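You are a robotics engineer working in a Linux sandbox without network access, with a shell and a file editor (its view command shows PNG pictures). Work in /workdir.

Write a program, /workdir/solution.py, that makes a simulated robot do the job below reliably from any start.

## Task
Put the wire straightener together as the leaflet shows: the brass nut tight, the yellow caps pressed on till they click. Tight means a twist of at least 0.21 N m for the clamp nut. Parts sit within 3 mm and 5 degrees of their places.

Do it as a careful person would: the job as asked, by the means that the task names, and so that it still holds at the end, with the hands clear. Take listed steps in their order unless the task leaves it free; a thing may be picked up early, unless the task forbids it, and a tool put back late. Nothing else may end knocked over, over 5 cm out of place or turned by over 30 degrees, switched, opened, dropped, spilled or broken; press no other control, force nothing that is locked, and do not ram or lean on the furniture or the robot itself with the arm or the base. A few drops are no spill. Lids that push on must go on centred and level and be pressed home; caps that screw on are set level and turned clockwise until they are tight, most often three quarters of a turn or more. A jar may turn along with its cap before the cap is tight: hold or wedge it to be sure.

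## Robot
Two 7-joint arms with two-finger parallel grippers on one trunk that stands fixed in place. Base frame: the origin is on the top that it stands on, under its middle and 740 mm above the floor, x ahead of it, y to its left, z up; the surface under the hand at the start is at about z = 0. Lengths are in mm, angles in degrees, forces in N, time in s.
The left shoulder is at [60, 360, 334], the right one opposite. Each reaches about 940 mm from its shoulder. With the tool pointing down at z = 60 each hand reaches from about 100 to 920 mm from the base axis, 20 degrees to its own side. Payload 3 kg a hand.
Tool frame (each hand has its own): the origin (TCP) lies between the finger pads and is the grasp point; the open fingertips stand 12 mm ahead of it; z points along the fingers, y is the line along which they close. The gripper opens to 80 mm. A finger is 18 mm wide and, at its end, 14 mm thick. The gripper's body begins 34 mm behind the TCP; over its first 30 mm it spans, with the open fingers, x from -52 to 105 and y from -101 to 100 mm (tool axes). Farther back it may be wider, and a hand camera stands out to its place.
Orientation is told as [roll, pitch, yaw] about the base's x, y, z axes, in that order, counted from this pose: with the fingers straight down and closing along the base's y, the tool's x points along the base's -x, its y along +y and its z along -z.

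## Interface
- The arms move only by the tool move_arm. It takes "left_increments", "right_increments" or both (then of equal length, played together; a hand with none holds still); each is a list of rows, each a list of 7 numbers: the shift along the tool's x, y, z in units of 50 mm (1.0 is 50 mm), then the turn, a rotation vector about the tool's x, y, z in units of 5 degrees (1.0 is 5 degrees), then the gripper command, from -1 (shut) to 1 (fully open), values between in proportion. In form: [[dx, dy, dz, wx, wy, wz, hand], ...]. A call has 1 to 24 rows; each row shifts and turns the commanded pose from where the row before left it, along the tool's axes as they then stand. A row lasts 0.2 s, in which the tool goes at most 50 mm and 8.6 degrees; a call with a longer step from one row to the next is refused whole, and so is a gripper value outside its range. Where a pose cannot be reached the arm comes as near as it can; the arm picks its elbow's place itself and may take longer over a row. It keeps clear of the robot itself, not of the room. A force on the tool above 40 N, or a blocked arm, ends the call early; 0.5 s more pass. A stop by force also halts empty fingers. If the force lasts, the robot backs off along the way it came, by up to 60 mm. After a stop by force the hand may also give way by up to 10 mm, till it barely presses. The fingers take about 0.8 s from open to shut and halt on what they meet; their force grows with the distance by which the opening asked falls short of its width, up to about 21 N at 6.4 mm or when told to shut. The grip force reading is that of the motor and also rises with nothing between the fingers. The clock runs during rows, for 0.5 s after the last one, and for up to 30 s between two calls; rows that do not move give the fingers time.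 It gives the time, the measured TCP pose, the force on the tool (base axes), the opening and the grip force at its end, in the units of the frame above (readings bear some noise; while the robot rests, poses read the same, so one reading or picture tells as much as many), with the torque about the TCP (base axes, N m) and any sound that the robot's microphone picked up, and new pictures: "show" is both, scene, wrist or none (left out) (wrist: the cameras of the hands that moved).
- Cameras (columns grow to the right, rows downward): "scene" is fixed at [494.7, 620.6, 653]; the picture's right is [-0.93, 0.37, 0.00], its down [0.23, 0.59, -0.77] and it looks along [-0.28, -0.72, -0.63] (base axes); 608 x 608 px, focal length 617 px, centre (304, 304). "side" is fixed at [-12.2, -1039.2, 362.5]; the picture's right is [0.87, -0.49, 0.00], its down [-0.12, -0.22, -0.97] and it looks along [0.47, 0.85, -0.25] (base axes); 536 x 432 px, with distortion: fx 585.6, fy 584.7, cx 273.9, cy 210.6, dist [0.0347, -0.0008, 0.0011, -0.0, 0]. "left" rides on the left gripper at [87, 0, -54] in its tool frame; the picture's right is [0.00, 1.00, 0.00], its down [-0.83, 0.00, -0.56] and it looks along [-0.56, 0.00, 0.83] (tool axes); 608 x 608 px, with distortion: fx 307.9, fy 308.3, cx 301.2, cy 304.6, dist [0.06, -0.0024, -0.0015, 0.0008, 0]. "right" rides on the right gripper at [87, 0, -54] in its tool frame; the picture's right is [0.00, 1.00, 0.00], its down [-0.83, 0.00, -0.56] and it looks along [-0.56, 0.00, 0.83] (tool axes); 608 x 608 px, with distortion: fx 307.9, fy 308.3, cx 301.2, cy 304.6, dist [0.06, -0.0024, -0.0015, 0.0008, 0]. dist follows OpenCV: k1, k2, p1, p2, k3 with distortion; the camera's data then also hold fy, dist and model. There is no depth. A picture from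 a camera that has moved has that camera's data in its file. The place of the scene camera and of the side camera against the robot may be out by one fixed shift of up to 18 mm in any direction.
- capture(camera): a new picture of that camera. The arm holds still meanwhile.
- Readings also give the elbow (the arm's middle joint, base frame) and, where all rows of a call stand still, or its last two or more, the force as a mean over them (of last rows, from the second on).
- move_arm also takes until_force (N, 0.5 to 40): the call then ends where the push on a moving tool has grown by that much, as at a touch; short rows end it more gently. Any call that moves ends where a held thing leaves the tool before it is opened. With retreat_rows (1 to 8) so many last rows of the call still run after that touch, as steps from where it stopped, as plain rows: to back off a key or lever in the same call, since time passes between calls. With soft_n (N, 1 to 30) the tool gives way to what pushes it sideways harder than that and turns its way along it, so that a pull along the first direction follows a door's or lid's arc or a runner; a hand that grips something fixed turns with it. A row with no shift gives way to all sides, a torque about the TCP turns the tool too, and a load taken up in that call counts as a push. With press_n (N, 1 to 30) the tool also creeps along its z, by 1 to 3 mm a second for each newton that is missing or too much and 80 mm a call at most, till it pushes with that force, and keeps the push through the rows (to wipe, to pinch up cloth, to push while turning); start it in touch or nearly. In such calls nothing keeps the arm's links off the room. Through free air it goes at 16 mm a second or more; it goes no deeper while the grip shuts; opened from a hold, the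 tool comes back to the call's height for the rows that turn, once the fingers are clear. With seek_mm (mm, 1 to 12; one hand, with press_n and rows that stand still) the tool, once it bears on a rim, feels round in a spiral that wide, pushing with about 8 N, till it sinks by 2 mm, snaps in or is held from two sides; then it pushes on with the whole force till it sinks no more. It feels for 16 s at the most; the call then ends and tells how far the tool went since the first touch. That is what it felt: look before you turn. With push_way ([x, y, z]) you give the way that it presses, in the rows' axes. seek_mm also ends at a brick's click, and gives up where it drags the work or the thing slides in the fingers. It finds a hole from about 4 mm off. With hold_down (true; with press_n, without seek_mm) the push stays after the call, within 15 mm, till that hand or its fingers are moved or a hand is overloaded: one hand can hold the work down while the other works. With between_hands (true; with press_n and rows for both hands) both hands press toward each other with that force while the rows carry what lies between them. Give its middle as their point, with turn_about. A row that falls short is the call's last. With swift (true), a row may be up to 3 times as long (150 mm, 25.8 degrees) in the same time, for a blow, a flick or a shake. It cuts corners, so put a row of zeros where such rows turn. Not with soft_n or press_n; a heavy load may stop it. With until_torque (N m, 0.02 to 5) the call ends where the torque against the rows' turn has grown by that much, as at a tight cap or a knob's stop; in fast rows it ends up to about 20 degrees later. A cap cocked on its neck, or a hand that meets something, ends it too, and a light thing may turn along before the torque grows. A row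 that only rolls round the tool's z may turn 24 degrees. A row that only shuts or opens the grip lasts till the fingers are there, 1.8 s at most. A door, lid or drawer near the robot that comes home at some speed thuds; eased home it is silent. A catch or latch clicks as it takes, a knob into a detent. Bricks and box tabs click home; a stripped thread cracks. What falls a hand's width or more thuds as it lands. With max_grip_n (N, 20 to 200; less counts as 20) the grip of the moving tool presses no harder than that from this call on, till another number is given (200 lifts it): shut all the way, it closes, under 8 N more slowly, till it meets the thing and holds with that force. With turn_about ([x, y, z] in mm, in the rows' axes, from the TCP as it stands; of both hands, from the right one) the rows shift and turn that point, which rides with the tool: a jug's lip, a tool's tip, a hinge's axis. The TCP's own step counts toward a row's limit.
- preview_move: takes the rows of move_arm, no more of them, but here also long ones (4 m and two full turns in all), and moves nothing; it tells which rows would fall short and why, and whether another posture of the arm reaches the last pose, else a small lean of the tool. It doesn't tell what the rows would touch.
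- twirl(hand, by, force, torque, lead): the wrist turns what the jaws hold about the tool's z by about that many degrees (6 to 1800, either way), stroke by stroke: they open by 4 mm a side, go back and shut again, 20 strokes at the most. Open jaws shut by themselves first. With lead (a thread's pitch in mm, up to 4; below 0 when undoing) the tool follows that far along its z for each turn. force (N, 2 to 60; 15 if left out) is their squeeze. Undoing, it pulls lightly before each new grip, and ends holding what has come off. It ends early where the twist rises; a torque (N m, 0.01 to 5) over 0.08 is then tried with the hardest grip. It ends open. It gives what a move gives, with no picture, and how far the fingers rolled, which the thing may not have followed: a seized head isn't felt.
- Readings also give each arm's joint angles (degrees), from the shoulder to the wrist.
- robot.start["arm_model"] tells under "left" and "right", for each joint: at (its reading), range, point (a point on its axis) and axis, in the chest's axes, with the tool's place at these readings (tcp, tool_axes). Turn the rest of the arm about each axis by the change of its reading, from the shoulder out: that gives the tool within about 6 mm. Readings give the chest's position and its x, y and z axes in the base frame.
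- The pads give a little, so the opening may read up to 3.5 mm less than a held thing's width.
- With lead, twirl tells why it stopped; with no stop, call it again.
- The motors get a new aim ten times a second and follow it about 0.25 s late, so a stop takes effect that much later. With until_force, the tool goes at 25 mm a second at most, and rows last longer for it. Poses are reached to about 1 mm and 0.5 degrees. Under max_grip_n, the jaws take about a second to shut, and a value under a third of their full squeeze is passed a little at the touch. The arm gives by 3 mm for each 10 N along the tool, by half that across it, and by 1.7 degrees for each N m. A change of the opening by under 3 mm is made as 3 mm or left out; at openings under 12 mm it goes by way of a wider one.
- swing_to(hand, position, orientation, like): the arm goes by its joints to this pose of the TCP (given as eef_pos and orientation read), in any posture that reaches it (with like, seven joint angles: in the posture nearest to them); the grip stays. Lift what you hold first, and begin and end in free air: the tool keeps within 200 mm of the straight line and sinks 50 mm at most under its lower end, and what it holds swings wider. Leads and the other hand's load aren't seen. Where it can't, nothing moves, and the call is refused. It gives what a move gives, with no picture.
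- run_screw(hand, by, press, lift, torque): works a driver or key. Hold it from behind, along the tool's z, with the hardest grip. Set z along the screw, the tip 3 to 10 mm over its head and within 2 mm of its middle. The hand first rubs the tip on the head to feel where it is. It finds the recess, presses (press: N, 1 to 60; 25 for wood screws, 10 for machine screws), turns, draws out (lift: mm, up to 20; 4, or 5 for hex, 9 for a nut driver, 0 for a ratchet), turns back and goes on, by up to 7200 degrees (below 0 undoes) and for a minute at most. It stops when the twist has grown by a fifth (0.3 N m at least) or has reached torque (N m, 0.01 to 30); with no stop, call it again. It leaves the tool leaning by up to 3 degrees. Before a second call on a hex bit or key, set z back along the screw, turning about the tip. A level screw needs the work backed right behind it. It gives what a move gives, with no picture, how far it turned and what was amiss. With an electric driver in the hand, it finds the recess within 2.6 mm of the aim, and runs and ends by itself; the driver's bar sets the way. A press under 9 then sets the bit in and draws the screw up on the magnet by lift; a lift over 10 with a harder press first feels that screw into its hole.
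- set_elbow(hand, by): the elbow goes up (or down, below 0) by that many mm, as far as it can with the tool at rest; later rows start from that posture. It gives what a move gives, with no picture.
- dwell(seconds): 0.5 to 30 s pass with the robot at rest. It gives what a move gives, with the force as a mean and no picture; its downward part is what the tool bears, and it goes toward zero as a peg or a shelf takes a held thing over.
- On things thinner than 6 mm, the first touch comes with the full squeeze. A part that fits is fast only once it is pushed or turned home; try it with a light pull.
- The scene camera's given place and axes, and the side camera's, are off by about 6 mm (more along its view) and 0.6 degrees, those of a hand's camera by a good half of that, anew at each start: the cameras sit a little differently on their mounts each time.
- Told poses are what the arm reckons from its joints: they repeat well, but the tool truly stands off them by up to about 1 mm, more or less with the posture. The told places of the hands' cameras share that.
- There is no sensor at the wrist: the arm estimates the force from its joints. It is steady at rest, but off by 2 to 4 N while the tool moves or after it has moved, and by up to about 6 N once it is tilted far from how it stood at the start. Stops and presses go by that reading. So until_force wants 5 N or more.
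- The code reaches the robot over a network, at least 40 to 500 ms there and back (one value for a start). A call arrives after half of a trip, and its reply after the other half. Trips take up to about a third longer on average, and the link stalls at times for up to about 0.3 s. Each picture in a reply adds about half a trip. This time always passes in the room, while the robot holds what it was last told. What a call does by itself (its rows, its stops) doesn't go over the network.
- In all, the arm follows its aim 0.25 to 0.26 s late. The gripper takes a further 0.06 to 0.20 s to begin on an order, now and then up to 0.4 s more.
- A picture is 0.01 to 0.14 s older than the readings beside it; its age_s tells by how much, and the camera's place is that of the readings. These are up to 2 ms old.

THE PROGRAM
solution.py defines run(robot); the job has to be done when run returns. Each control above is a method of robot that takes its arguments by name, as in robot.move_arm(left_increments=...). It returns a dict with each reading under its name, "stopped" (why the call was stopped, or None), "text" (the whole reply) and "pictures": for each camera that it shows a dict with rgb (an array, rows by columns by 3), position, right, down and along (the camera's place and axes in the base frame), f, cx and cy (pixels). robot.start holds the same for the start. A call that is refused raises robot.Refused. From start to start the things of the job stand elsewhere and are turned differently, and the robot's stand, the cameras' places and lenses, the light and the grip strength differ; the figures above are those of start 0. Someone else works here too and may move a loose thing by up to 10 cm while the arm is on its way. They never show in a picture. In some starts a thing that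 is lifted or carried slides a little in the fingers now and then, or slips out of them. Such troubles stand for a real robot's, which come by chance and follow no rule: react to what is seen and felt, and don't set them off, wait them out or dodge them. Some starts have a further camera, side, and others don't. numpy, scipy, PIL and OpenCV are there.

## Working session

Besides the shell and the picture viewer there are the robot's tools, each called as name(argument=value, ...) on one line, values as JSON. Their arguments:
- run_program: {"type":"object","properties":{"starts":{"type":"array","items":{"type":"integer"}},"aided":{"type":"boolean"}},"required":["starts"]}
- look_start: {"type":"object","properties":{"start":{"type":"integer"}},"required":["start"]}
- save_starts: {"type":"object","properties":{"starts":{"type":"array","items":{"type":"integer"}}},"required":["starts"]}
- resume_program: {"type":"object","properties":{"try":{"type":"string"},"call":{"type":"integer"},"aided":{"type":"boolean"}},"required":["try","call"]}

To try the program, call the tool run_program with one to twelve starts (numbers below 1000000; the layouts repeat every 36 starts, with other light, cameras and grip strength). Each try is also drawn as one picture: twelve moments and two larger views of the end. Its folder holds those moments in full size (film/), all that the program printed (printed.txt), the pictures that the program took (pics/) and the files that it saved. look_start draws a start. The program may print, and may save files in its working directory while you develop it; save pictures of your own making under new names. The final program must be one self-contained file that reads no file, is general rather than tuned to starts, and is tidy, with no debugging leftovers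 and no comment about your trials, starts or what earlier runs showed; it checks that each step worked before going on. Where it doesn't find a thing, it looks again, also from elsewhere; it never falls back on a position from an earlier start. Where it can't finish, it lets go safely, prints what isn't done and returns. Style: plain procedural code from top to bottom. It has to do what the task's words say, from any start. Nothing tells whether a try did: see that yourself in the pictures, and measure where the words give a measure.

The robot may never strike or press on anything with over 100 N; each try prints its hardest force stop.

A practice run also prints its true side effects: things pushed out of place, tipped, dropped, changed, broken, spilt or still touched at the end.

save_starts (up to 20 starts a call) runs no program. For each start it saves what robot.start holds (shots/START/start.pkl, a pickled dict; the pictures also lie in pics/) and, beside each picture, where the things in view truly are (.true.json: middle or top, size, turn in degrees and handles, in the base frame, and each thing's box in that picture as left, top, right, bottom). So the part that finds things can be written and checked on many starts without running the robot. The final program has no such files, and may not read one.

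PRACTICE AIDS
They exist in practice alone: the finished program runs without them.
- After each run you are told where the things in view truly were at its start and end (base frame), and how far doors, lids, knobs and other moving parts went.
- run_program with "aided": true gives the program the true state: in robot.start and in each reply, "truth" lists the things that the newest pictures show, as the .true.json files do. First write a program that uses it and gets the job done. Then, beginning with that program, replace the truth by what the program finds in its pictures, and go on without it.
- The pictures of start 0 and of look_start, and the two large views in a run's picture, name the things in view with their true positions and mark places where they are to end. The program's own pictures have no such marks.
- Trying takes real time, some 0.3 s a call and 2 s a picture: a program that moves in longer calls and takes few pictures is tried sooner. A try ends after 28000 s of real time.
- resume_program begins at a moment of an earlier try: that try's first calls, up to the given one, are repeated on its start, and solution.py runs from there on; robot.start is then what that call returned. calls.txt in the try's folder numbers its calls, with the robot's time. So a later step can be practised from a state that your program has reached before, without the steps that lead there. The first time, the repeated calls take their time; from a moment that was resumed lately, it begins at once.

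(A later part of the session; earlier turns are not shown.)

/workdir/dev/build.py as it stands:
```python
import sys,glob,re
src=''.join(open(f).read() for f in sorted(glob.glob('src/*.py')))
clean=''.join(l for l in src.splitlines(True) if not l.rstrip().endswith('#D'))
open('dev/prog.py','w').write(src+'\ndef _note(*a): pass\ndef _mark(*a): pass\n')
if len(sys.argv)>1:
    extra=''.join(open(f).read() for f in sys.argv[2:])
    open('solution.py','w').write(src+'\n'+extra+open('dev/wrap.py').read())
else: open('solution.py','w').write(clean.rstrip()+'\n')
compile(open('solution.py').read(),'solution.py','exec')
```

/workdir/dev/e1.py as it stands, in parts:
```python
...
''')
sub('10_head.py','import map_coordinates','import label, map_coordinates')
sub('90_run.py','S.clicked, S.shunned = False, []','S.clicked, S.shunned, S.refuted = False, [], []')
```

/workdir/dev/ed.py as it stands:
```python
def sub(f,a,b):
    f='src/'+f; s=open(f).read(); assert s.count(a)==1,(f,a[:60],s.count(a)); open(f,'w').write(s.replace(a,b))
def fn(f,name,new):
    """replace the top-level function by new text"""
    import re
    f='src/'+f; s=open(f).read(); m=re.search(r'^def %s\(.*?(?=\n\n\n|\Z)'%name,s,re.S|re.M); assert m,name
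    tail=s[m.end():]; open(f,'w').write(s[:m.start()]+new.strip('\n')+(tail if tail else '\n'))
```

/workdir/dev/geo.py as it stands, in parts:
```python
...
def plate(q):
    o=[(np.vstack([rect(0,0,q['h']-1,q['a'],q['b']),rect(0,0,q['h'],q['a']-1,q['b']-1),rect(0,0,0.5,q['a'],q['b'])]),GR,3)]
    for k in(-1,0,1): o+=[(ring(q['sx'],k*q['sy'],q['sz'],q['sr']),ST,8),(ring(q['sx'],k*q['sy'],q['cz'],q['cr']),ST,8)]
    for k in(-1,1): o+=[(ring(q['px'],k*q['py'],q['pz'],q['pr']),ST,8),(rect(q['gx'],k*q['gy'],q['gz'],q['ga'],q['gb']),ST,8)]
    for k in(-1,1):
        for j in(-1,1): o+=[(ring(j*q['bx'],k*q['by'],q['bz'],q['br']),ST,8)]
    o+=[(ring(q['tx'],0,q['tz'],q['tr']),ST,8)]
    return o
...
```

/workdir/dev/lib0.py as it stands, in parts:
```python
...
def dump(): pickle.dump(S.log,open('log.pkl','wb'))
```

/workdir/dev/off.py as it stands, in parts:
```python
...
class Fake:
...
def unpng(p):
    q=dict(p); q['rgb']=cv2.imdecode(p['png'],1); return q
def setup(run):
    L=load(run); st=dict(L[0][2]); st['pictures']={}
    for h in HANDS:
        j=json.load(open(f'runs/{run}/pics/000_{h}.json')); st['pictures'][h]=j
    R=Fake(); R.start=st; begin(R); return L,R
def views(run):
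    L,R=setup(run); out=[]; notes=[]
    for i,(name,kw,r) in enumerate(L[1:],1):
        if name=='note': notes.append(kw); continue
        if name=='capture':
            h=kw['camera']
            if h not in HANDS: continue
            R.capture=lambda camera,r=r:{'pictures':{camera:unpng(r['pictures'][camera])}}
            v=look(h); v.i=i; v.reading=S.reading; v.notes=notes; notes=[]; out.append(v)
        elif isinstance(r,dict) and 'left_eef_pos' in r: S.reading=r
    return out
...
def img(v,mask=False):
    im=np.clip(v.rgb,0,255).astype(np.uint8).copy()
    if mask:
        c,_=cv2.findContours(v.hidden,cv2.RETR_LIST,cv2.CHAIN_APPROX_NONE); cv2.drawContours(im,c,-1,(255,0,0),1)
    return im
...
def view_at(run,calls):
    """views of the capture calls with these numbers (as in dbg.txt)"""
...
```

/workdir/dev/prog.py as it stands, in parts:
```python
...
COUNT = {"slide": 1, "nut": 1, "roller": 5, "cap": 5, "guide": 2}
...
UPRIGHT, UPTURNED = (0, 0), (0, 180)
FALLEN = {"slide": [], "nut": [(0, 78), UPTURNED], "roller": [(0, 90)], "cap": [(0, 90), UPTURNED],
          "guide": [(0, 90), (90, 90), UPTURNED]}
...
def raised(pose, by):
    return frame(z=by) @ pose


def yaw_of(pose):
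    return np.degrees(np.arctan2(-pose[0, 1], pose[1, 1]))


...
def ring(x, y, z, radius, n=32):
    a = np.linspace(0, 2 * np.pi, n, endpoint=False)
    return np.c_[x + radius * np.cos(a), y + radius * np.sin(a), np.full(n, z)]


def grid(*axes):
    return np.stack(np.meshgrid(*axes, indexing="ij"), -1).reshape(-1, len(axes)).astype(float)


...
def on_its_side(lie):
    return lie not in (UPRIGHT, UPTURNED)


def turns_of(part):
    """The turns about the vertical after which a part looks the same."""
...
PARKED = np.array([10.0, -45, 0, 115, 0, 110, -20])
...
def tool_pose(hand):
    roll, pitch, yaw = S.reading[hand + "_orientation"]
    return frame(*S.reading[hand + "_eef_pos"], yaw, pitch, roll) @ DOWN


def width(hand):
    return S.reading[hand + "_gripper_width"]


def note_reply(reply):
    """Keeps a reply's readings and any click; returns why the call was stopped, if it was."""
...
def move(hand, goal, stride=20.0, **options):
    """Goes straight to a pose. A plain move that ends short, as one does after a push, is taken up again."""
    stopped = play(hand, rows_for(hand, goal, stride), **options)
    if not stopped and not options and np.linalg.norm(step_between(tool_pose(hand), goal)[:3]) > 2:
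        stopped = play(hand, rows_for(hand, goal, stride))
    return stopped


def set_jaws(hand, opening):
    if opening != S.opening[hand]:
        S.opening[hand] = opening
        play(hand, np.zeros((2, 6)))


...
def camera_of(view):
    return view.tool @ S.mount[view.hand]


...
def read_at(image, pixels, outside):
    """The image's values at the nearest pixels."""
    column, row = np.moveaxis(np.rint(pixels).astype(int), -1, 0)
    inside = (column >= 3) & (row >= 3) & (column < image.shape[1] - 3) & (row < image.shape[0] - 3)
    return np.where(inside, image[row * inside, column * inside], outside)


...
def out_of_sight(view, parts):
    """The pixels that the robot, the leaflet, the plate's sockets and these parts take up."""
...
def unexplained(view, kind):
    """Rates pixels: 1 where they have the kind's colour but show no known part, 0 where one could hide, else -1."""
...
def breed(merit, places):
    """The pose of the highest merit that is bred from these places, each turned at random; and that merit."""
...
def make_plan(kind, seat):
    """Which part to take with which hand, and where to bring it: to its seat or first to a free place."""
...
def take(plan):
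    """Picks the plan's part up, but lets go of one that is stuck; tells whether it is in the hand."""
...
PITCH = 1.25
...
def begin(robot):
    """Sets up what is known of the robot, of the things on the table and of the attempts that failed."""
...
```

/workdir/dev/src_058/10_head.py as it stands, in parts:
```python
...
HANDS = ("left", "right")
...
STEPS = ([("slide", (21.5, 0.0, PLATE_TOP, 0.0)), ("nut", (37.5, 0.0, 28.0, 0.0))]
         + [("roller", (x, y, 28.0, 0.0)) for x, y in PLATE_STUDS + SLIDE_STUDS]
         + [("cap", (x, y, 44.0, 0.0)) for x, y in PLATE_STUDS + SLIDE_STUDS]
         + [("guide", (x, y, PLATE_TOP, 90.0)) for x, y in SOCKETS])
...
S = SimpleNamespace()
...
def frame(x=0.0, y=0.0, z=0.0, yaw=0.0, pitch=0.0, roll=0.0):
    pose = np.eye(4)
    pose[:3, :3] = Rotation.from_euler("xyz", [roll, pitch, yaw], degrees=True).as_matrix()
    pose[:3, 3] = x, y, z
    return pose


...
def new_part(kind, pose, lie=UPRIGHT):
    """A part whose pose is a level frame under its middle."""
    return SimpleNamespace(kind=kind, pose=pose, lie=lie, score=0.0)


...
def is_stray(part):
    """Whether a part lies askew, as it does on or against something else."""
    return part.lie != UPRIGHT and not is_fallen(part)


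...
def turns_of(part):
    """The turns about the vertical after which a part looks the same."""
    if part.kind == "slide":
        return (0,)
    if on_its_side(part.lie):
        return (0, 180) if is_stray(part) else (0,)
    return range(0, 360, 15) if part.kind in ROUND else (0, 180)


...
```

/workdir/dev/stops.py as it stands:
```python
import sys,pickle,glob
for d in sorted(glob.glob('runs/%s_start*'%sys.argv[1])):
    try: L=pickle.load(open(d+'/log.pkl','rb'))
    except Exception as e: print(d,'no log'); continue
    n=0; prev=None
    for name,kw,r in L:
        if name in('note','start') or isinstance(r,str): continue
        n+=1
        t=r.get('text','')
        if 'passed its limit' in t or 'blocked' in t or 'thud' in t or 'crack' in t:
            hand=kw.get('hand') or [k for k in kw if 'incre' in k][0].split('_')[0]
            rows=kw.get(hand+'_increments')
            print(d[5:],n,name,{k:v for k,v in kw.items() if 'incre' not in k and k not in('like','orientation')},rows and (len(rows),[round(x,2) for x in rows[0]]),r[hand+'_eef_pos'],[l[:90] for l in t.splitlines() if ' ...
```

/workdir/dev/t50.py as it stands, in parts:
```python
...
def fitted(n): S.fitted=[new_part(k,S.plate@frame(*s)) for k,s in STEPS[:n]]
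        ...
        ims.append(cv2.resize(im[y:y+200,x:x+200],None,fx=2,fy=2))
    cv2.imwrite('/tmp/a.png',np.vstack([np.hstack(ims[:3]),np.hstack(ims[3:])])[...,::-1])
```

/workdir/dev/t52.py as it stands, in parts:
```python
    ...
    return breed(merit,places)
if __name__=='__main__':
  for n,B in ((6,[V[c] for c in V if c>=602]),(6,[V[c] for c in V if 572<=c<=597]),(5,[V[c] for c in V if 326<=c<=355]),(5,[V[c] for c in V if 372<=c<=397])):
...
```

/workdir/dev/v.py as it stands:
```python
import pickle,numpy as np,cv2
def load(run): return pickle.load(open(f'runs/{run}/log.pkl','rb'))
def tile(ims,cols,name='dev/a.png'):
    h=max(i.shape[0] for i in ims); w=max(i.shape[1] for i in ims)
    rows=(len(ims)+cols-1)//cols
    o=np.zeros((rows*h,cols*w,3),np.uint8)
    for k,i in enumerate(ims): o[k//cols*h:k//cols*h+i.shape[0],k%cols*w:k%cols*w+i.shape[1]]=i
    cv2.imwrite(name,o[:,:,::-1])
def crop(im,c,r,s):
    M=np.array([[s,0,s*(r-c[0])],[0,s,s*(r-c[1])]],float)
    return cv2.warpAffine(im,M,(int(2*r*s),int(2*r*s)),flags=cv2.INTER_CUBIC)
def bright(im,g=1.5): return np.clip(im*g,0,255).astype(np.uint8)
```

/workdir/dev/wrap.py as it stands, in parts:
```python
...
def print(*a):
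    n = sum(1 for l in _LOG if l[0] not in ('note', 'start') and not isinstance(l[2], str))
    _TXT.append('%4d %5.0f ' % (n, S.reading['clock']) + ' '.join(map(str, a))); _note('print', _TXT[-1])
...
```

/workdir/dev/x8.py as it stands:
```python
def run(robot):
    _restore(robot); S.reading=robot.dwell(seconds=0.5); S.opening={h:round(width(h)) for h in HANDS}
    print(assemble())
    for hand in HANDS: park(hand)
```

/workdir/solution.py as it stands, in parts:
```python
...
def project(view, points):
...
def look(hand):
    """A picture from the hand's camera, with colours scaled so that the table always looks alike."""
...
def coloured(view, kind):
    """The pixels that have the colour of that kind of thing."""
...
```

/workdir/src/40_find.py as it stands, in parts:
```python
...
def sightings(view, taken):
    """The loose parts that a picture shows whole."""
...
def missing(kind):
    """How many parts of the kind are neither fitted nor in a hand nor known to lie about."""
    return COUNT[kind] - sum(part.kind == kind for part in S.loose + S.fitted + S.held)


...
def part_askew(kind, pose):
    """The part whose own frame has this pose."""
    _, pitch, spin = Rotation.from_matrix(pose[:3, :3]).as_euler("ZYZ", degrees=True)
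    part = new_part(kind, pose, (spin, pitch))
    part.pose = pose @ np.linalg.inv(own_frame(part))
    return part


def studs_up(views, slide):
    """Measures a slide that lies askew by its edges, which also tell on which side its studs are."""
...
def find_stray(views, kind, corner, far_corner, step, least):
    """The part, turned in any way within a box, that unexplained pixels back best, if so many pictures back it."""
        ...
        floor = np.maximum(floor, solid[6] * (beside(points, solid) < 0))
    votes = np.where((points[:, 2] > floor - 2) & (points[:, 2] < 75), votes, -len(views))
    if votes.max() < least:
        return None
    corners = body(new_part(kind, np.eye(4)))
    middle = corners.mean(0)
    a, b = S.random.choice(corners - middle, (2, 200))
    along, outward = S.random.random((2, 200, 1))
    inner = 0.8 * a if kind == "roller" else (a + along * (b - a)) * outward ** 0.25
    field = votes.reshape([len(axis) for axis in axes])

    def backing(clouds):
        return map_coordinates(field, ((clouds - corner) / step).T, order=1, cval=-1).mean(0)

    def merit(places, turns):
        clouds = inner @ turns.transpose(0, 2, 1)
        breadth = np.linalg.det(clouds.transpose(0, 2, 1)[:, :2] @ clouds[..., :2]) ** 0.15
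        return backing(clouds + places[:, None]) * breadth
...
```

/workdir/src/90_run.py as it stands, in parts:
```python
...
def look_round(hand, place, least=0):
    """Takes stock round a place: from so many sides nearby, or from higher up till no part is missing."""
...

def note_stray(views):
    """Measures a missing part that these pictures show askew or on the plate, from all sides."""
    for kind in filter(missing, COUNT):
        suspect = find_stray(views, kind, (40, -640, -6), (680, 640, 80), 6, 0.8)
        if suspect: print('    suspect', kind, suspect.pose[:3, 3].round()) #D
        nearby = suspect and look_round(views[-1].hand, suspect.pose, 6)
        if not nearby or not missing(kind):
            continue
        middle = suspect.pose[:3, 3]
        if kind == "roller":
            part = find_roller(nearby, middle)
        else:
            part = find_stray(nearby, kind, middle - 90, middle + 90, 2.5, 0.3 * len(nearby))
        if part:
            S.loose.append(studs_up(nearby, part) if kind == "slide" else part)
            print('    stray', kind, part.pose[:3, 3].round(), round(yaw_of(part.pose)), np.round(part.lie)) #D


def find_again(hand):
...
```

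```bash
cd /workdir && cp dev/solution_058.py solution.py
grep -v "relocate\|in hand\|rest\|seen\|pressed" runs/060_start94/dbg.txt | cut -c1-150 | head -60; python3 dev/stops.py 060 | cut -c1-220
```

```text
  92   983     looked round 6 {'roller': 1}
  92   983     backing roller 1.67 22
  92   983     suspect roller [307. -29.  14.]
 122  1023     looked round 6 {'roller': 1}
 122  1023     faces 1.52 6
 122  1023     stray roller [318. -26.  27.] 69 [-41.  89.]
 122  1023   plan roller stray left 366 [318. -26.  27.] lean 0 w 34 58 z 59 [400.  20.]
 128  1038     grip 15.6 43.9
 133  1048       ! stopped in row 6 (left hand): the force on the tool changed by as much as was asked; the commanded pose now li []
 133  1048     put -0.0 -0.0
 166  1090     looked round 6 {'roller': 1}
 187  1117   plan roller (0, 90) right 185 [406.  19.   0.] lean 0 w 16 40 z 24 [400.  20.]
 199  1137     grip 15.9 43.8
 205  1146       ! stopped in row 6 (right hand): the force on the tool changed by as much as was asked; the commanded pose now l []
 205  1146     put 0.3 0.0
 238  1188     looked round 6 {}
 248  1201     looked round 2 {}
 248  1201     found roller (0, 90) [402.  20.   0.] -90 0.86
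 248  1201   plan roller (0, 90) left 203 [402.  20.   0.] lean 0 w 16 40 z 24 [400.  20.]
 260  1222     grip 15.9 43.8
 271  1239       ! stopped in row 6 (left hand): the force on the tool changed by as much as was asked; the commanded pose now li []
 271  1239     put 0.1 -0.0
 305  1285     looked round 6 {'roller': 1}
 326  1313   plan roller (0, 90) right 301 [401.  23.   0.] lean 32 w 40 64 z 27 [397. 145.]
 340  1338     grip 39.0 44.3
 341  1339       ! stopped in row 4 (right hand): the held thing left the tool; the commanded pose is now the measured one []
 342  1341 A roller slipped out of the fingers.
 342  1341   LOST roller [403.  59.  80.] 0.0
 346  1345     looked round 0 {}
 357  1360     looked round 2 {}
 357  1360     found roller (0, 90) [401.  28.   0.] -90 0.79
 357  1360   plan roller (0, 90) left 192 [401.  28.   0.] lean 0 w 16 40 z 24 [400.  20.]
 369  1381     grip 15.9 44.4
 379  1397       ! stopped in row 4 (left hand): the force on the tool changed by as much as was asked; the commanded pose now li []
 379  1397     put 2.9 -0.0
 413  1442     looked round 6 {'roller': 1}
 433  1469   plan roller (0, 90) right 278 [401.  22.   0.] lean 32 w 40 64 z 27 [ 380. -106.]
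 447  1494     grip 39.0 43.6
 461  1517       ! stopped in row 6 (right hand): the force on the tool changed by as much as was asked; the commanded pose now l []
 461  1517     put -0.1 -0.5
 464  1520     looked round 0 {}
 474  1533     looked round 2 {}
 474  1533     found roller (0, 0) [ 380. -100.    0.] 0 0.86
 474  1533   plan roller (0, 0) left 70 [ 380. -100.    0.] lean 0 w 40 64 z 14 
 486  1554     grip 39.6 44.3
 498  1569   plan cap (0, 0) left 19 [ 312. -362.    0.] lean 0 w 22 46 z 17 
 508  1586     grip 21.0 43.9
 517  1597       ! stopped in row 3 (left hand): the force on the tool changed by as much as was asked; the commanded pose now li []
 519  1601       ! stopped in row 8 (left hand): it sank and bears again, or is held from two sides; the commanded pose is now th []
 519  1601     seek [ 1.2 -0.  -2.1] [-0.8, 1.2, 5.7]
 520  1604       !  ['heard: snap']
 524  1607   plan cap (0, 0) left 20 [ 389. -351.    0.] lean 0 w 22 46 z 16 
 533  1623     grip 20.7 44.0
 545  1642       ! stopped in row 8 (left hand): it sank and bears again, or is held from two sides; the commanded pose is now th ['heard: snap']
 545  1642     seek [ 0.8 -0.1 -0.9] [1.1, -0.1, 2.3]
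 550  1648   plan cap (0, 0) right 30 [378. -44.   0.] lean 0 w 22 46 z 16 
 562  1667     grip 20.7 44.2
 571  1680       !  ['heard: snap']
 575  1684   plan cap (0, 0) left 31 [ 393. -208.    0.] lean 0 w 22 46 z 16 
 587  1704     grip 21.0 44.0
```

```bash
cd /workdir && export OMP_NUM_THREADS=1 && cat > /tmp/e.py <<'EOF'
import sys; sys.path.insert(0,'dev')
from ed import *
sub('10_head.py','return (0, 180) if is_stray(part) else (0,)','return (0, 180) if is_stray(part) or part.kind == "roller" else (0,)')
EOF
python3 /tmp/e.py && grep -n "turns_of" src/*.py | cut -c1-170 && python3 dev/build.py dbg /tmp/state.py dev/x8.py && cat > dev/t54.py <<'EOF'
from off import *
R=Fake(); R.start=pickle.load(open('shots/94/start.pkl','rb')); begin(R)
V,st=pickle.load(open('/tmp/v94.pkl','rb')); vars(S).update(st)
S.fitted=[new_part(k,S.plate@frame(*s)) for k,s in STEPS[:6]]
rest=[new_part('guide',frame(424,80,0,79)),new_part('guide',frame(59,74,0,-72))]+[new_part('cap',frame(*p)) for p in [(183,-249),(380,-44),(310,-363),(393,-208),(390,-353)]]
S.reading=dict(S.reading)
for h in HANDS: S.reading[h+'_joint angles']=PARKED
for yaw in (-90,90,0,45):
    S.loose=rest+[new_part('roller',frame(402,20,0,yaw),(0,90))]; t=time.time()
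    pl=make_plan('roller',frame(*STEPS[6][1])); print(yaw,pl.hand,round(pl.cost),pl.grip.width,pl.take.line[0][:3,2].round(2),pl.put.line[0][:3,3].round(),round(time.time()-t,1))
EOF
python3 dev/t54.py
```

```text
src/10_head.py:144:def turns_of(part):
src/10_head.py:155:    return pose @ frame(yaw=min(turns_of(part), key=lambda t: abs(wrap(yaw_of(pose) + t - yaw_of(target)))))
src/20_arm.py:117:    if len(turns_of(part)) > 2:
src/40_find.py:111:        yaws = np.arange(0, 360 / len(turns_of(part)), 20)
src/40_find.py:119:    turn = 10 * (len(turns_of(part)) <= 2)
src/60_plan.py:45:    return [new_grip(frame(x, y, max(z - 6, lowest), yaw, -lean) @ frame(z=6) @ DOWN, size, turns_of(part),
src/60_plan.py:59:        pairs.append((new_grip(frame(*held, pitch=before) @ tool, across, turns_of(part)),
src/60_plan.py:166:            if len(turns_of(there)) > 2:
src/70_handle.py:22:        doubt = [3, 3, 0.4, 0, 0, 3 * (len(turns_of(part)) <= 2)]
-90 left 212 40.0 [ 0.   -0.53 -0.85] [400. 166.  17.] 0.8
90 left 212 40.0 [-0.   -0.53 -0.85] [400. 166.  17.] 0.9
0 left 173 40.0 [ 0.  0. -1.] [400. 160.  24.] 1.6
45 left 162 16.000000000000007 [ 0. -0. -1.] [400.  20.  24.] 1.2
```

resume_program(try="058_start94", call=507)

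```text
start 94: the program ran to its end; ended at 1219 s after 258 calls; force stops 0; side effects: none; picture: runs/061_start94/film.png
truly, at the start (base frame, mm): roller slide middle [393.0, -278.0, 19.0], turned -172.0 degrees; grooved roller middle [207.0, 336.0, 8.0], turned -38.0 degrees; grooved roller middle [313.0, 232.0, 8.0], turned -1.0 degrees; grooved roller middle [393.0, 252.0, 8.0], turned 170.0 degrees; grooved roller middle [369.0, 82.0, 8.0], turned -173.0 degrees; grooved roller middle [250.0, 430.0, 8.0], turned 9.0 degrees; wire guide middle [424.0, 80.0, 17.0], turned 79.0 degrees; wire guide middle [59.0, 74.0, 17.0], turned -72.0 degrees; clamp nut middle [259.0, -209.0, 18.0], turned 130.0 degrees; stud cap middle [183.0, -249.0, 8.0], turned -128.0 degrees; stud cap middle [380.0, -44.0, 8.0], turned -131.0 degrees; stud cap middle [310.0, -363.0, 8.0], turned -60.0 degrees; stud cap middle [393.0, -208.0, 8.0], turned 32.0 degrees; stud cap middle [390.0, -353.0, 8.0], turned 153.0 degrees; leaflet middle [580.0, -36.0, 133.0], turned -93.0 degrees; leaflet middle [871.0, 0.0, 133.0], turned 90.0 degrees
truly, at the end (base frame, mm): roller slide middle [294.0, 0.0, 35.0], turned -90.0 degrees; grooved roller middle [277.0, -32.0, 36.0], turned -65.0 degrees; grooved roller middle [241.0, 0.0, 36.0], turned -46.0 degrees; grooved roller middle [241.0, -64.0, 36.0], turned 35.0 degrees; grooved roller middle [400.0, 18.0, 20.0], turned 135.0 degrees; grooved roller middle [241.0, 64.0, 36.0], turned -110.0 degrees; wire guide middle [424.0, 80.0, 17.0], turned 79.0 degrees; wire guide middle [59.0, 74.0, 17.0], turned -72.0 degrees; clamp nut middle [310.0, 0.0, 46.0], turned 117.0 degrees; stud cap middle [183.0, -249.0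, 8.0], turned -128.0 degrees; stud cap middle [380.0, -44.0, 8.0], turned -131.0 degrees; stud cap middle [310.0, -363.0, 8.0], turned -60.0 degrees; stud cap middle [393.0, -208.0, 8.0], turned 32.0 degrees; stud cap middle [390.0, -353.0, 8.0], turned 153.0 degrees
 255  1211 the roller could not be fitted real 239 s, cpu 24 s
```

```bash
cd /workdir && cp dev/solution_058.py solution.py; cut -c1-150 runs/061_start94/dbg.txt; export OMP_NUM_THREADS=1; cat > dev/t55.py <<'EOF'
from off import *
def rv(run):
    R=Fake(); R.start=pickle.load(open('shots/94/start.pkl','rb')); begin(R)
    n=0; out={}
    for name,kw,r in load(run)[1:]:
        if name=='note':
            if kw[0]=='state': vars(S).update({k:v for k,v in pickle.loads(kw[3]).items() if k!='reading'})
            continue
        if isinstance(r,str): continue
        n+=1
        if name=='capture' and kw['camera'] in HANDS:
            R.capture=lambda camera,r=r:{'pictures':{camera:unpng(r['pictures'][camera])}}
            v=look(kw['camera']); v.reading=S.reading; out[n]=v
        elif 'left_eef_pos' in r: S.reading=r
    return out
if __name__=='__main__':
    V=rv('061_start94'); ims=[]
    for c,v in V.items():
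        if c<128: continue
        p=project(v,np.array([400,18,20.])); 
        if not (20<p.min() and p.max()<588): continue
        x,y=np.clip(p.astype(int)-50,0,508); im=img(v); im[coloured(v,'roller')]=(255,0,255)
        im=cv2.resize(im[y:y+100,x:x+100],None,fx=1.6,fy=1.6); cv2.putText(im,str(c),(2,12),0,0.45,(255,255,0)); ims.append(im)
    while len(ims)%8: ims.append(0*ims[0])
    cv2.imwrite('/tmp/a.png',np.vstack([np.hstack(ims[i:i+8]) for i in range(0,len(ims),8)])[...,::-1])
EOF
python3 dev/t55.py
```

```text
  91   984     looked round 6 {'roller': 1}
  91   984     backing roller 1.54 22
  91   984     suspect roller [312. -19.  16.]
 121  1024     looked round 6 {'roller': 1}
 121  1024     faces 1.12 6
 121  1024     stray roller [318. -25.  27.] 67 [-87.  88.]
 121  1024   plan roller stray left 364 [318. -25.  27.] lean 0 w 26 50 z 59 [400.  20.]
 127  1038     grip 15.9 44.5
 132  1049       ! stopped in row 6 (left hand): the force on the tool changed by as much as was asked; the commanded pose now li []
 132  1049     put -0.1 0.0
 165  1090     looked round 6 {'roller': 1}
 255  1211     looked round 6 {'roller': 1}
 255  1211 the roller could not be fitted
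```

View /tmp/a.png

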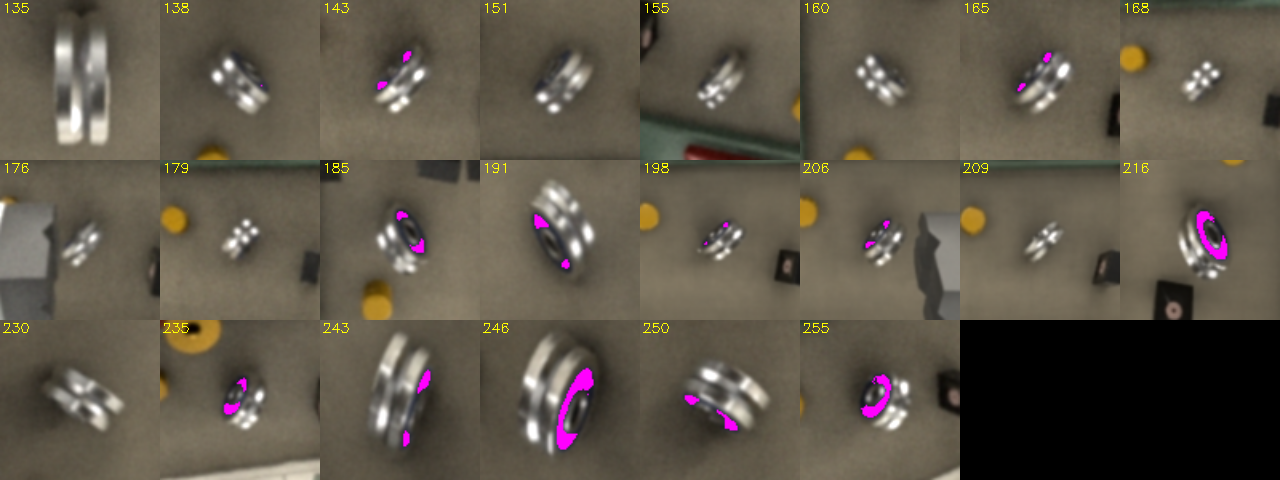

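```bash
cd /workdir && export OMP_NUM_THREADS=1 && cat > dev/t56.py <<'EOF'
from t55 import *
import re
def find_roller2(views, corner, far_corner, soft=True):
    images=[]
    for view in views:
        r,g,b=np.moveaxis(view.rgb,-1,0)
        if soft: im=np.clip((b-np.maximum(r,g))/(0.2*b+3),0,1)*(out_of_sight(view,[p for p in S.loose+S.fitted if p.kind=='roller'])==0)
        else: im=unexplained(view,'roller')>0
        images.append(cv2.GaussianBlur(np.float32(im),(0,0),1))
    circles = np.vstack([ring(0, 0, 0, radius, 12) for radius in (6, 10.5, 14, 19)])
    weights = np.repeat([-1, 1, 1, -1], 12) / 24
    def merit(places, turns):
        total, axes = np.zeros(len(places)), turns[..., 2]
        for view, image in zip(views, images):
            side = np.sign((axes * (camera_of(view)[:3, 3] - places)).sum(1, keepdims=True))
            points = (places + 7 * side * axes)[:, None] + circles @ turns.transpose(0, 2, 1)
            total += read_at(image, project(view, points), 0) @ weights
        return total
    points=grid(*[np.arange(a,b,5) for a,b in zip(corner,far_corner)])
    votes=sum(read_at(image-cv2.blur(image,(31,31)),project(view,points),0) for view,image in zip(views,images))
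    seeds=points[np.argsort(-votes)[:60]]
    pose,faces=breed(merit,S.random.normal(S.random.choice(seeds,3000),7))
    return pose[:3,3].round(1),pose[:3,2].round(2),round(faces,2),round(votes.max(),1)
cases=[]
def add(name,views,box=None): cases.append((name,views,box,dict(mount=dict(S.mount),plate=S.plate,leaflet=S.leaflet,fitted=list(S.fitted),loose=list(S.loose))))
V=rv('061_start94'); S.loose=[p for p in S.loose if p.kind!='roller']
sel=lambda a,b:[v for c,v in V.items() if a<=c<=b]
add('61 slide coarse',sel(0,91)); add('61 slide near',sel(92,121),(318,-27)); add('61 table first',sel(135,165)); add('61 table search',sel(166,255)); add('61 table sweeps only',sel(166,226)); add('61 table near?',sel(138,165),(400,18))
V=rv('060_start94'); S.fitted=S.fitted[:6]; S.loose=[]
add('60 slide near',sel(93,122),(318,-27)); add('60 table a',sel(136,166)); add('60 table b',sel(208,238)); add('60 table c',sel(274,305)); add('60 table d',sel(382,413))
V,st=pickle.load(open('/tmp/v94.pkl','rb')); S.fitted=S.fitted[:6]
add('58 coarse',sel(511,597)); add('58 near',sel(602,640),(318,-27)); S.fitted=S.fitted[:5]; S.loose=[new_part('roller',frame(400,22))]
add('58 first',sel(326,365)); add('58 false near',sel(372,397),(520,620))
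pickle.dump(cases,open('/tmp/cases.pkl','wb'))
for name,views,box,st in cases:
    vars(S).update(st); t=time.time()
    c,f=((40,-640,5),(680,640,65)) if box is None else ((box[0]-50,box[1]-50,5),(box[0]+50,box[1]+50,65))
    print(name,len(views),*find_roller2(views,c,f,False),'|',*find_roller2(views,c,f,True),round((time.time()-t)/2,1))
EOF
python3 dev/t56.py; ls -la /tmp/cases.pkl
```

```text
61 slide coarse 22 [317.4 -26.2  48.3] [ 0.35  0.94 -0.  ] 2.55 3.3 | [316.7 -25.5  47. ] [-0.32 -0.95  0.01] 2.79 3.3 3.8
61 slide near 6 [318.3 -25.6  47.4] [0.36 0.93 0.03] 1.1 1.5 | [318.1 -25.6  46.7] [0.36 0.93 0.01] 1.42 1.5 1.0
61 table first 7 [399.5  18.5  20.8] [-0.7  -0.69 -0.16] 0.69 1.3 | [399.7  18.7  17.7] [-0.7  -0.71 -0.01] 0.82 1.5 1.3
61 table search 22 [399.9  20.1  18.6] [0.7  0.72 0.05] 3.59 4.2 | [400.3  19.4  18.3] [0.71 0.7  0.02] 4.11 4.4 3.8
61 table sweeps only 16 [399.6  18.6  18.3] [-0.74 -0.68 -0.04] 1.52 2.1 | [399.7  18.4  18.3] [0.74 0.67 0.  ] 1.78 2.0 2.8
61 table near? 6 [399.5  18.8  20.1] [0.7  0.71 0.13] 0.68 1.8 | [399.6  18.9  18.5] [-0.71 -0.71 -0.05] 0.81 1.8 1.0
60 slide near 6 [317.7 -25.6  47.1] [-0.35 -0.93 -0.02] 1.52 1.7 | [318.1 -25.8  47.1] [ 0.35  0.94 -0.  ] 1.69 1.6 1.0
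60 table a 7 [405.8  18.2  19.8] [-0.52 -0.84 -0.15] 0.48 0.9 | [405.8  17.8  19.5] [0.51 0.86 0.  ] 0.65 0.9 1.3
60 table b 7 [401.6  20.7  18.9] [ 0.02 -1.   -0.01] 0.92 1.6 | [401.4  20.7  18.8] [-0.03  1.    0.02] 1.09 1.5 1.2
60 table c 7 [399.6  21.5  18.2] [0.02 1.   0.06] 1.08 1.6 | [399.9  21.4  18.2] [0.02 1.   0.  ] 1.21 1.7 1.2
60 table d 7 [400.4  21.   18.9] [0.04 1.   0.05] 1.06 1.7 | [400.5  20.3  18.8] [ 0.02  1.   -0.  ] 1.2 1.6 1.2
58 coarse 22 [317.2 -26.5  48.5] [0.34 0.94 0.  ] 2.78 3.9 | [317.2 -26.   47.1] [-0.34 -0.94  0.  ] 3.25 3.7 3.6
58 near 6 [317.8 -26.2  47. ] [0.35 0.94 0.03] 1.51 1.5 | [317.9 -26.7  46.7] [-0.35 -0.94  0.01] 1.76 1.5 1.0
58 first 9 [542.8 545.6  40.6] [-0.09  0.47 -0.88] 0.52 0.9 | [302.5 -24.6  47. ] [-0.49 -0.87  0.05] 1.3 2.8 1.6
58 false near 6 [604.6 679.5  26.9] [0.35 0.32 0.88] 0.9 0.0 | [606.8 680.5  35.2] [-0.91 -0.4   0.04] 0.69 0.2 0.9
-rw-r--r-- 1 agent agent 644184476 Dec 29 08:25 /tmp/cases.pkl
```

```bash
cd /workdir && export OMP_NUM_THREADS=1 && cat > /tmp/e.py <<'EOF'
import sys; sys.path.insert(0,'dev')
from ed import *
sub('40_find.py','yaws = np.arange(0, 360 / len(turns_of(part)), 20)','yaws = np.arange(0, 360 if on_its_side(lie) else 360 / len(turns_of(part)), 20)')
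sub('40_find.py','''    inner = 0.8 * a if kind == "roller" else (a + along * (b - a)) * outward ** 0.25
''','''    inner = (a + along * (b - a)) * outward ** 0.25
''')
fn('40_find.py','find_roller','''def blueness(view):
    """Rates pixels from 0 to 1 by how blue they are, leaving out the known rollers."""
    r, g, b = np.moveaxis(view.rgb, -1, 0)
    taken = out_of_sight(view, [part for part in S.loose + S.fitted if part.kind == "roller"])
    return cv2.GaussianBlur(np.clip((b - np.maximum(r, g)) / (0.2 * b + 3), 0, 1) * (taken == 0), (0, 0), 1)


def find_roller(views, corner, far_corner, least):
    """A roller within a box, found by the blue ring on the face that each picture sees, if so many show one."""
    images = [blueness(view) for view in views]
    circles = np.vstack([ring(0, 0, 0, radius, 12) for radius in (6, 10.5, 14, 19)])
    weights = np.repeat([-1, 1, 1, -1], 12) / 24

    def merit(places, turns):
        total, axes = np.zeros(len(places)), turns[..., 2]
        for view, image in zip(views, images):
            side = np.sign((axes * (camera_of(view)[:3, 3] - places)).sum(1, keepdims=True))
            points = (places + 7 * side * axes)[:, None] + circles @ turns.transpose(0, 2, 1)
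            total += read_at(image, project(view, points), 0) @ weights
        return total

    places = grid(*(np.arange(a, b, 5) for a, b in zip(corner[:2], far_corner)), np.arange(5, 65, 5))
    votes = sum(read_at(image - cv2.blur(image, (31, 31)), project(view, places), 0)
                for view, image in zip(views, images))
    pose, rings = breed(merit, S.random.normal(S.random.choice(places[np.argsort(-votes)[:60]], 3000), 7))
    part = part_askew("roller", pose @ frame(pitch=180 * (pose[2, 2] < 0)) @ frame(z=-8))
    print('    rings', round(rings, 2), len(views)) #D
    if part.pose[2, 3] < 5 and part.lie[1] > 80:
        part = new_part("roller", raised(part.pose, -part.pose[2, 3]), *FALLEN["roller"])
    return part if rings >= least else None
''')
fn('90_run.py','note_stray','''def note_stray(views):
    """Measures a missing part that these pictures show askew or on the plate, from all sides."""
    table = (40, -640, -6), (680, 640, 80)
    for kind in filter(missing, COUNT):
        suspect = find_roller(views, *table, 0.5) if kind == "roller" else find_stray(views, kind, *table, 6, 0.8)
        if suspect: print('    suspect', kind, suspect.pose[:3, 3].round()) #D
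        nearby = suspect and look_round(views[-1].hand, suspect.pose, 6)
        if not nearby or not missing(kind):
            continue
        middle = suspect.pose[:3, 3]
        if kind == "roller":
            part = find_roller(nearby, middle - 50, middle + 50, 0.9)
        else:
            part = find_stray(nearby, kind, middle - 90, middle + 90, 2.5, 0.3 * len(nearby))
        if part:
            S.loose.append(studs_up(nearby, part) if kind == "slide" else part)
            print('    stray', kind, part.pose[:3, 3].round(), round(yaw_of(part.pose)), np.round(part.lie)) #D
''')
EOF
python3 /tmp/e.py && python3 dev/build.py dbg /tmp/state.py dev/x8.py && cat > dev/t57.py <<'EOF'
from t55 import *
import re,builtins
rv('061_start94')
T=(40, -640, -6), (680, 640, 80)
show=lambda q:q and (xyy(q.pose),np.round(q.lie),is_stray(q))
for name,views,box,st in pickle.load(open('/tmp/cases.pkl','rb')):
    vars(S).update(st)
    print(name,show(find_roller(views,*T,0.5) if box is None else find_roller(views,np.array(box)-50,np.array(box)+50,0.9)))
    if 'table search' in name:
        for v in views:
            s=[p for p in sightings(v,out_of_sight(v,S.fitted)) if p.kind=='roller']
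            if s: print('   identify',xyy(s[0].pose),s[0].lie)
for run in ['035_start53','035_start70','046_start53','051_start72','051_start77','052_start72','052_start77']:
    txt=open(f'runs/{run}/dbg.txt').read().splitlines(); k=0
    for i,l in enumerate(txt):
        if 'suspect roller' in l and k<2:
            k+=1; c=int(l.split()[0]); c2=int(txt[i+1].split()[0])
            n=0; cs=[]
            for name,kw,r in load(run)[1:]:
                if name=='note' or isinstance(r,str): continue
                n+=1
                if name=='capture' and n<=c2: cs.append(n)
            B=view_at(run,cs[-13:]); use(B[-1])
            m=np.array([float(x) for x in re.findall(r'-?\d+\.',l.split('[')[1].split(']')[0])])
            S.loose=[p for p in S.loose if p.kind!='roller' or np.hypot(*(p.pose[:2,3]-m[:2]))>25]
            for p in S.loose+S.fitted:
                if not isinstance(getattr(p,'lie',0),tuple): p.lie=UPRIGHT
            print(run,c,'was',txt[i+2][11:].strip()[:70],'| now',show(find_roller(B[:7],*T,0.5)),show(find_roller(B[7:],m-50,m+50,0.9)))
EOF
python3 dev/t57.py | tr '\n' '~' | sed 's/~ *rings/ rings/g; s/ 6~/ 6 /g' | tr '~' '\n' | sed 's/array//g' | cut -c1-260; rm /tmp/cases.pkl
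```

```text
    rings 2.8 22
61 slide coarse (([ 317. ,  -25.6,   27.2, -109.7]), ([54., 90.]), True) rings 1.42 6 61 slide near (([317.8, -25.7,  27.2,  69.8]), ([-126.,   90.]), True) rings 0.81 7
61 table first (([399.5,  18.9,   0. ,  46. ]), ([ 0, 90]), False) rings 4.07 22
61 table search (([400.1,  19.2,   0. ,  44.7]), ([ 0, 90]), False)
   identify [ 397.    17.     0.  -134.1] (0, 90)
   identify [ 400.8   18.6    0.  -134.5] (0, 90)
   identify [ 399.2   19.9    0.  -135.1] (0, 90) rings 1.81 16
61 table sweeps only (([399.7,  18.6,   0. ,  41.5]), ([ 0, 90]), False) rings 0.82 6 61 table near? None rings 1.69 6 60 slide near (([318. , -25.7,  26.9,  68.5]), ([-152.,   90.]), True) rings 0.65 7
60 table a (([ 406. ,   17.5,    0. , -121.5]), ([ 0, 90]), False) rings 1.09 7
60 table b (([401.9,  20.4,   0. ,  90.3]), ([ 0, 90]), False) rings 1.21 7
60 table c (([400. ,  21.6,   0. ,  88.7]), ([ 0, 90]), False) rings 1.2 7
60 table d (([400.3,  20.9,   0. ,  89.6]), ([ 0, 90]), False) rings 3.25 22
58 coarse (([317. , -26.1,  27.7,  70.2]), ([-27.,  89.]), True) rings 1.75 6 58 near (([317.9, -26.1,  26.6,  68.8]), ([-106.,   90.]), True) rings 1.31 9
58 first (([302. , -24.3,  27.6,  61.6]), ([-88.,  90.]), True) rings 0.5 6 58 false near None rings 5.08 7 rings 5.66 6 035_start53 254 was stray roller [526. 411.  -1.] 42 [-139.   -1.] 0.97 | now (([ 526.6,  411.1,    0.5, -167.9]), ([63.,  3.]), True) (([ 
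```

resume_program(try="058_start94", call=507)

```text
start 94: the program ran to its end; ended at 1702 s after 577 calls; force stops 0; side effects: none; picture: runs/062_start94/film.png
truly, at the start (base frame, mm): roller slide middle [393.0, -278.0, 19.0], turned -172.0 degrees; grooved roller middle [207.0, 336.0, 8.0], turned -38.0 degrees; grooved roller middle [313.0, 232.0, 8.0], turned -1.0 degrees; grooved roller middle [393.0, 252.0, 8.0], turned 170.0 degrees; grooved roller middle [369.0, 82.0, 8.0], turned -173.0 degrees; grooved roller middle [250.0, 430.0, 8.0], turned 9.0 degrees; wire guide middle [424.0, 80.0, 17.0], turned 79.0 degrees; wire guide middle [59.0, 74.0, 17.0], turned -72.0 degrees; clamp nut middle [259.0, -209.0, 18.0], turned 130.0 degrees; stud cap middle [183.0, -249.0, 8.0], turned -128.0 degrees; stud cap middle [380.0, -44.0, 8.0], turned -131.0 degrees; stud cap middle [310.0, -363.0, 8.0], turned -60.0 degrees; stud cap middle [393.0, -208.0, 8.0], turned 32.0 degrees; stud cap middle [390.0, -353.0, 8.0], turned 153.0 degrees; leaflet middle [580.0, -36.0, 133.0], turned -93.0 degrees; leaflet middle [871.0, 0.0, 133.0], turned 90.0 degrees
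truly, at the end (base frame, mm): roller slide middle [294.0, 0.0, 35.0], turned -90.0 degrees; grooved roller middle [277.0, -32.0, 36.0], turned -65.0 degrees; grooved roller middle [241.0, 0.0, 36.0], turned -46.0 degrees; grooved roller middle [241.0, -64.0, 36.0], turned 35.0 degrees; grooved roller middle [277.0, 32.0, 36.0], turned -165.0 degrees; grooved roller middle [241.0, 64.0, 36.0], turned -110.0 degrees; wire guide middle [259.0, -118.0, 33.0], turned 90.0 degrees; wire guide middle [259.0, 118.0, 33.0], turned -90.0 degrees; clamp nut middle [310.0, 0.0, 46.0], turned 118.0 degrees; stud cap middle [277.0, 32.0, 52.0], turned -83.0 degrees; stud cap middle [241.0, 64.0, 52.0], turned -86.0 degrees; stud cap middle [241.0, -64.0, 52.0], turned -45.0 degrees; stud cap middle [277.0, -32.0, 52.0], turned -12.0 degrees; stud cap middle [241.0, 0.0, 52.0], turned 153.0 degrees
 574  1696 None real 683 s, cpu 48 s
```

```bash
cd /workdir && export OMP_NUM_THREADS=1 && grep -v "relocate\|in hand\|rest\|seen\|pressed" runs/062_start94/dbg.txt | cut -c1-130 | head -26; sed -i "s#^for name,views,box,st in pickle.load(open('/tmp/cases.pkl','rb')):#for name,views,box,st in []:#" dev/t57.py && python3 dev/t57.py | sed 's/array//g' | cut -c1-230
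cat > dev/x9.py <<'EOF'
_lower=lower_onto
_R=[]; _DONE=[]
STEPS=STEPS[:7]
def tighten(part, seat):
    note_reply(S.robot.twirl(hand=part.hand, by=1800, force=15, torque=0.35, lead=PITCH)); S.opening[part.hand]=width(part.hand)
_sits=sits_right
def sits_right(hand, kind, seat): return kind=='nut' or _sits(hand,kind,seat)
def lower_onto(part, seat):
    if not _R: _R.append(np.random.default_rng(int(abs(S.plate[0,3]*1000))))
    r=_R[0]; hand=part.hand; n=len(S.fitted); k=_DONE.count(n); _DONE.append(n)
    if not (k==0 and n in (3,6)): return _lower(part, seat)
    tool=tool_pose(hand); off=r.uniform(-35,35,2)
    move(hand,frame(*off,8)@tool@frame(pitch=r.uniform(-30,30)),12)
    print('  DROP',part.kind,tool_pose(hand)[:3,3].round(),off.round())
    set_jaws(hand,min(80,part.width+6)); move(hand,raised(tool_pose(hand),25)); set_jaws(hand,0)
    return False
EOF
python3 dev/build.py dbg dev/x9.py
```

```text
  93   987     looked round 6 {'roller': 1}
  93   987     rings 2.89 22
  93   987     suspect roller [316. -26.  26.]
 123  1029     looked round 6 {'roller': 1}
 123  1029     rings 1.49 6
 123  1029     stray roller [318. -26.  27.] 69 [52. 90.]
 123  1029   plan roller stray left 369 [318. -26.  27.] lean 0 w 34 58 z 59 [400.  20.]
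 129  1042     grip 15.6 44.3
 134  1053       ! stopped in row 7 (left hand): the force on the tool changed by as much as was asked; the commanded pose now li 
 134  1053     put -1.0 -0.0
 167  1095     looked round 6 {'roller': 1}
 167  1095     rings 0.66 7
 167  1095     suspect roller [406.  17.   0.]
 197  1136     looked round 6 {}
 197  1136   plan roller (0, 90) left 170 [406.  17.   0.] lean 0 w 16 40 z 24 [400.  20.]
 205  1149     grip 15.9 43.5
 211  1158       ! stopped in row 5 (left hand): the force on the tool changed by as much as was asked; the commanded pose now li 
 211  1158     put -0.2 -0.0
 246  1203     looked round 6 {'roller': 1}
 246  1203     rings 1.17 7
 246  1203     suspect roller [401.  21.   0.]
 276  1244     looked round 6 {}
 276  1244   plan roller (0, 90) left 227 [400.  20.   0.] lean 32 w 40 64 z 27 [400. 166.]
 288  1264     grip 39.0 43.9
 298  1282       ! stopped in row 6 (left hand): the force on the tool changed by as much as was asked; the commanded pose now li 
 298  1282     put -1.6 -0.1
    rings 5.08 7
    rings 5.66 6
035_start53 254 was stray roller [526. 411.  -1.] 42 [-139.   -1.] 0.97 | now (([ 526.6,  411.1,    0.5, -167.9]), ([63.,  3.]), True) (([ 526.4,  411.1,   -0.1, -104.4]), ([39.,  3.]), True)
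    rings 6.3 7
    rings 5.21 6
035_start70 232 was stray roller [166. 105.  -0.] 80 [-130.    1.] 0.64 | now (([165.8, 105. ,  -1.4, 170. ]), ([175.,   3.]), True) (([165.7, 104.6,  -1.1, 128.2]), ([179.,   4.]), True)
    rings 5.13 7
    rings 5.63 6
046_start53 259 was stray roller [526. 411.  -0.] -176 [21.  1.] 0.98 | now (([526.4, 410.9,   0.9,  -3.8]), ([-154.,    0.]), True) (([526. , 411.2,  -0.1, -67.2]), ([-143.,    2.]), True)
    rings 6.6 7
    rings 5.51 6
051_start72 287 was stray roller [ 289. -101.   41.] -162 [-126.   20.] 0.86 | now (([ 288.5, -100.6,   42. , -151.7]), ([153.,  18.]), True) (([ 288.4, -100.7,   42. , -155.6]), ([36., 17.]), True)
    rings 4.62 7
    rings 5.43 6
051_start77 323 was stray roller [416.  56.  -1.] -1 [142.  -5.] 0.92 | now (([ 415.7,   55.8,   -0.1, -110. ]), ([-120.,    3.]), True) (([415.7,  55.8,   0.2, -91.4]), ([175.,   1.]), True)
    rings 6.57 7
    rings 5.82 6
052_start72 1075 was stray roller [359. -24.  15.] -70 [-40.   0.] 0.99 | now (([360. , -23.9,  15.4,  19.9]), ([-100.,    1.]), True) (([359.7, -23.6,  14.5, -91.1]), ([17.,  2.]), True)
    rings 6.57 7
    rings 5.85 6
052_start72 1183 was stray roller [336. -27.  15.] 87 [-56.  19.] 0.98 | now (([336.5, -27.7,  15.2,  91.8]), ([146.,  19.]), True) (([336.4, -27.6,  15.9,  85.8]), ([-108.,   18.]), True)
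    rings 4.5 7
    rings 5.45 6
052_start77 558 was stray roller [416.  56.  -2.] -136 [121.   7.] 0.9 | now (([ 415.9,   55.6,   -0.8, -135.4]), ([44.,  4.]), True) (([ 416. ,   55.9,   -0.2, -165.5]), ([-54.,   1.]), True)
```

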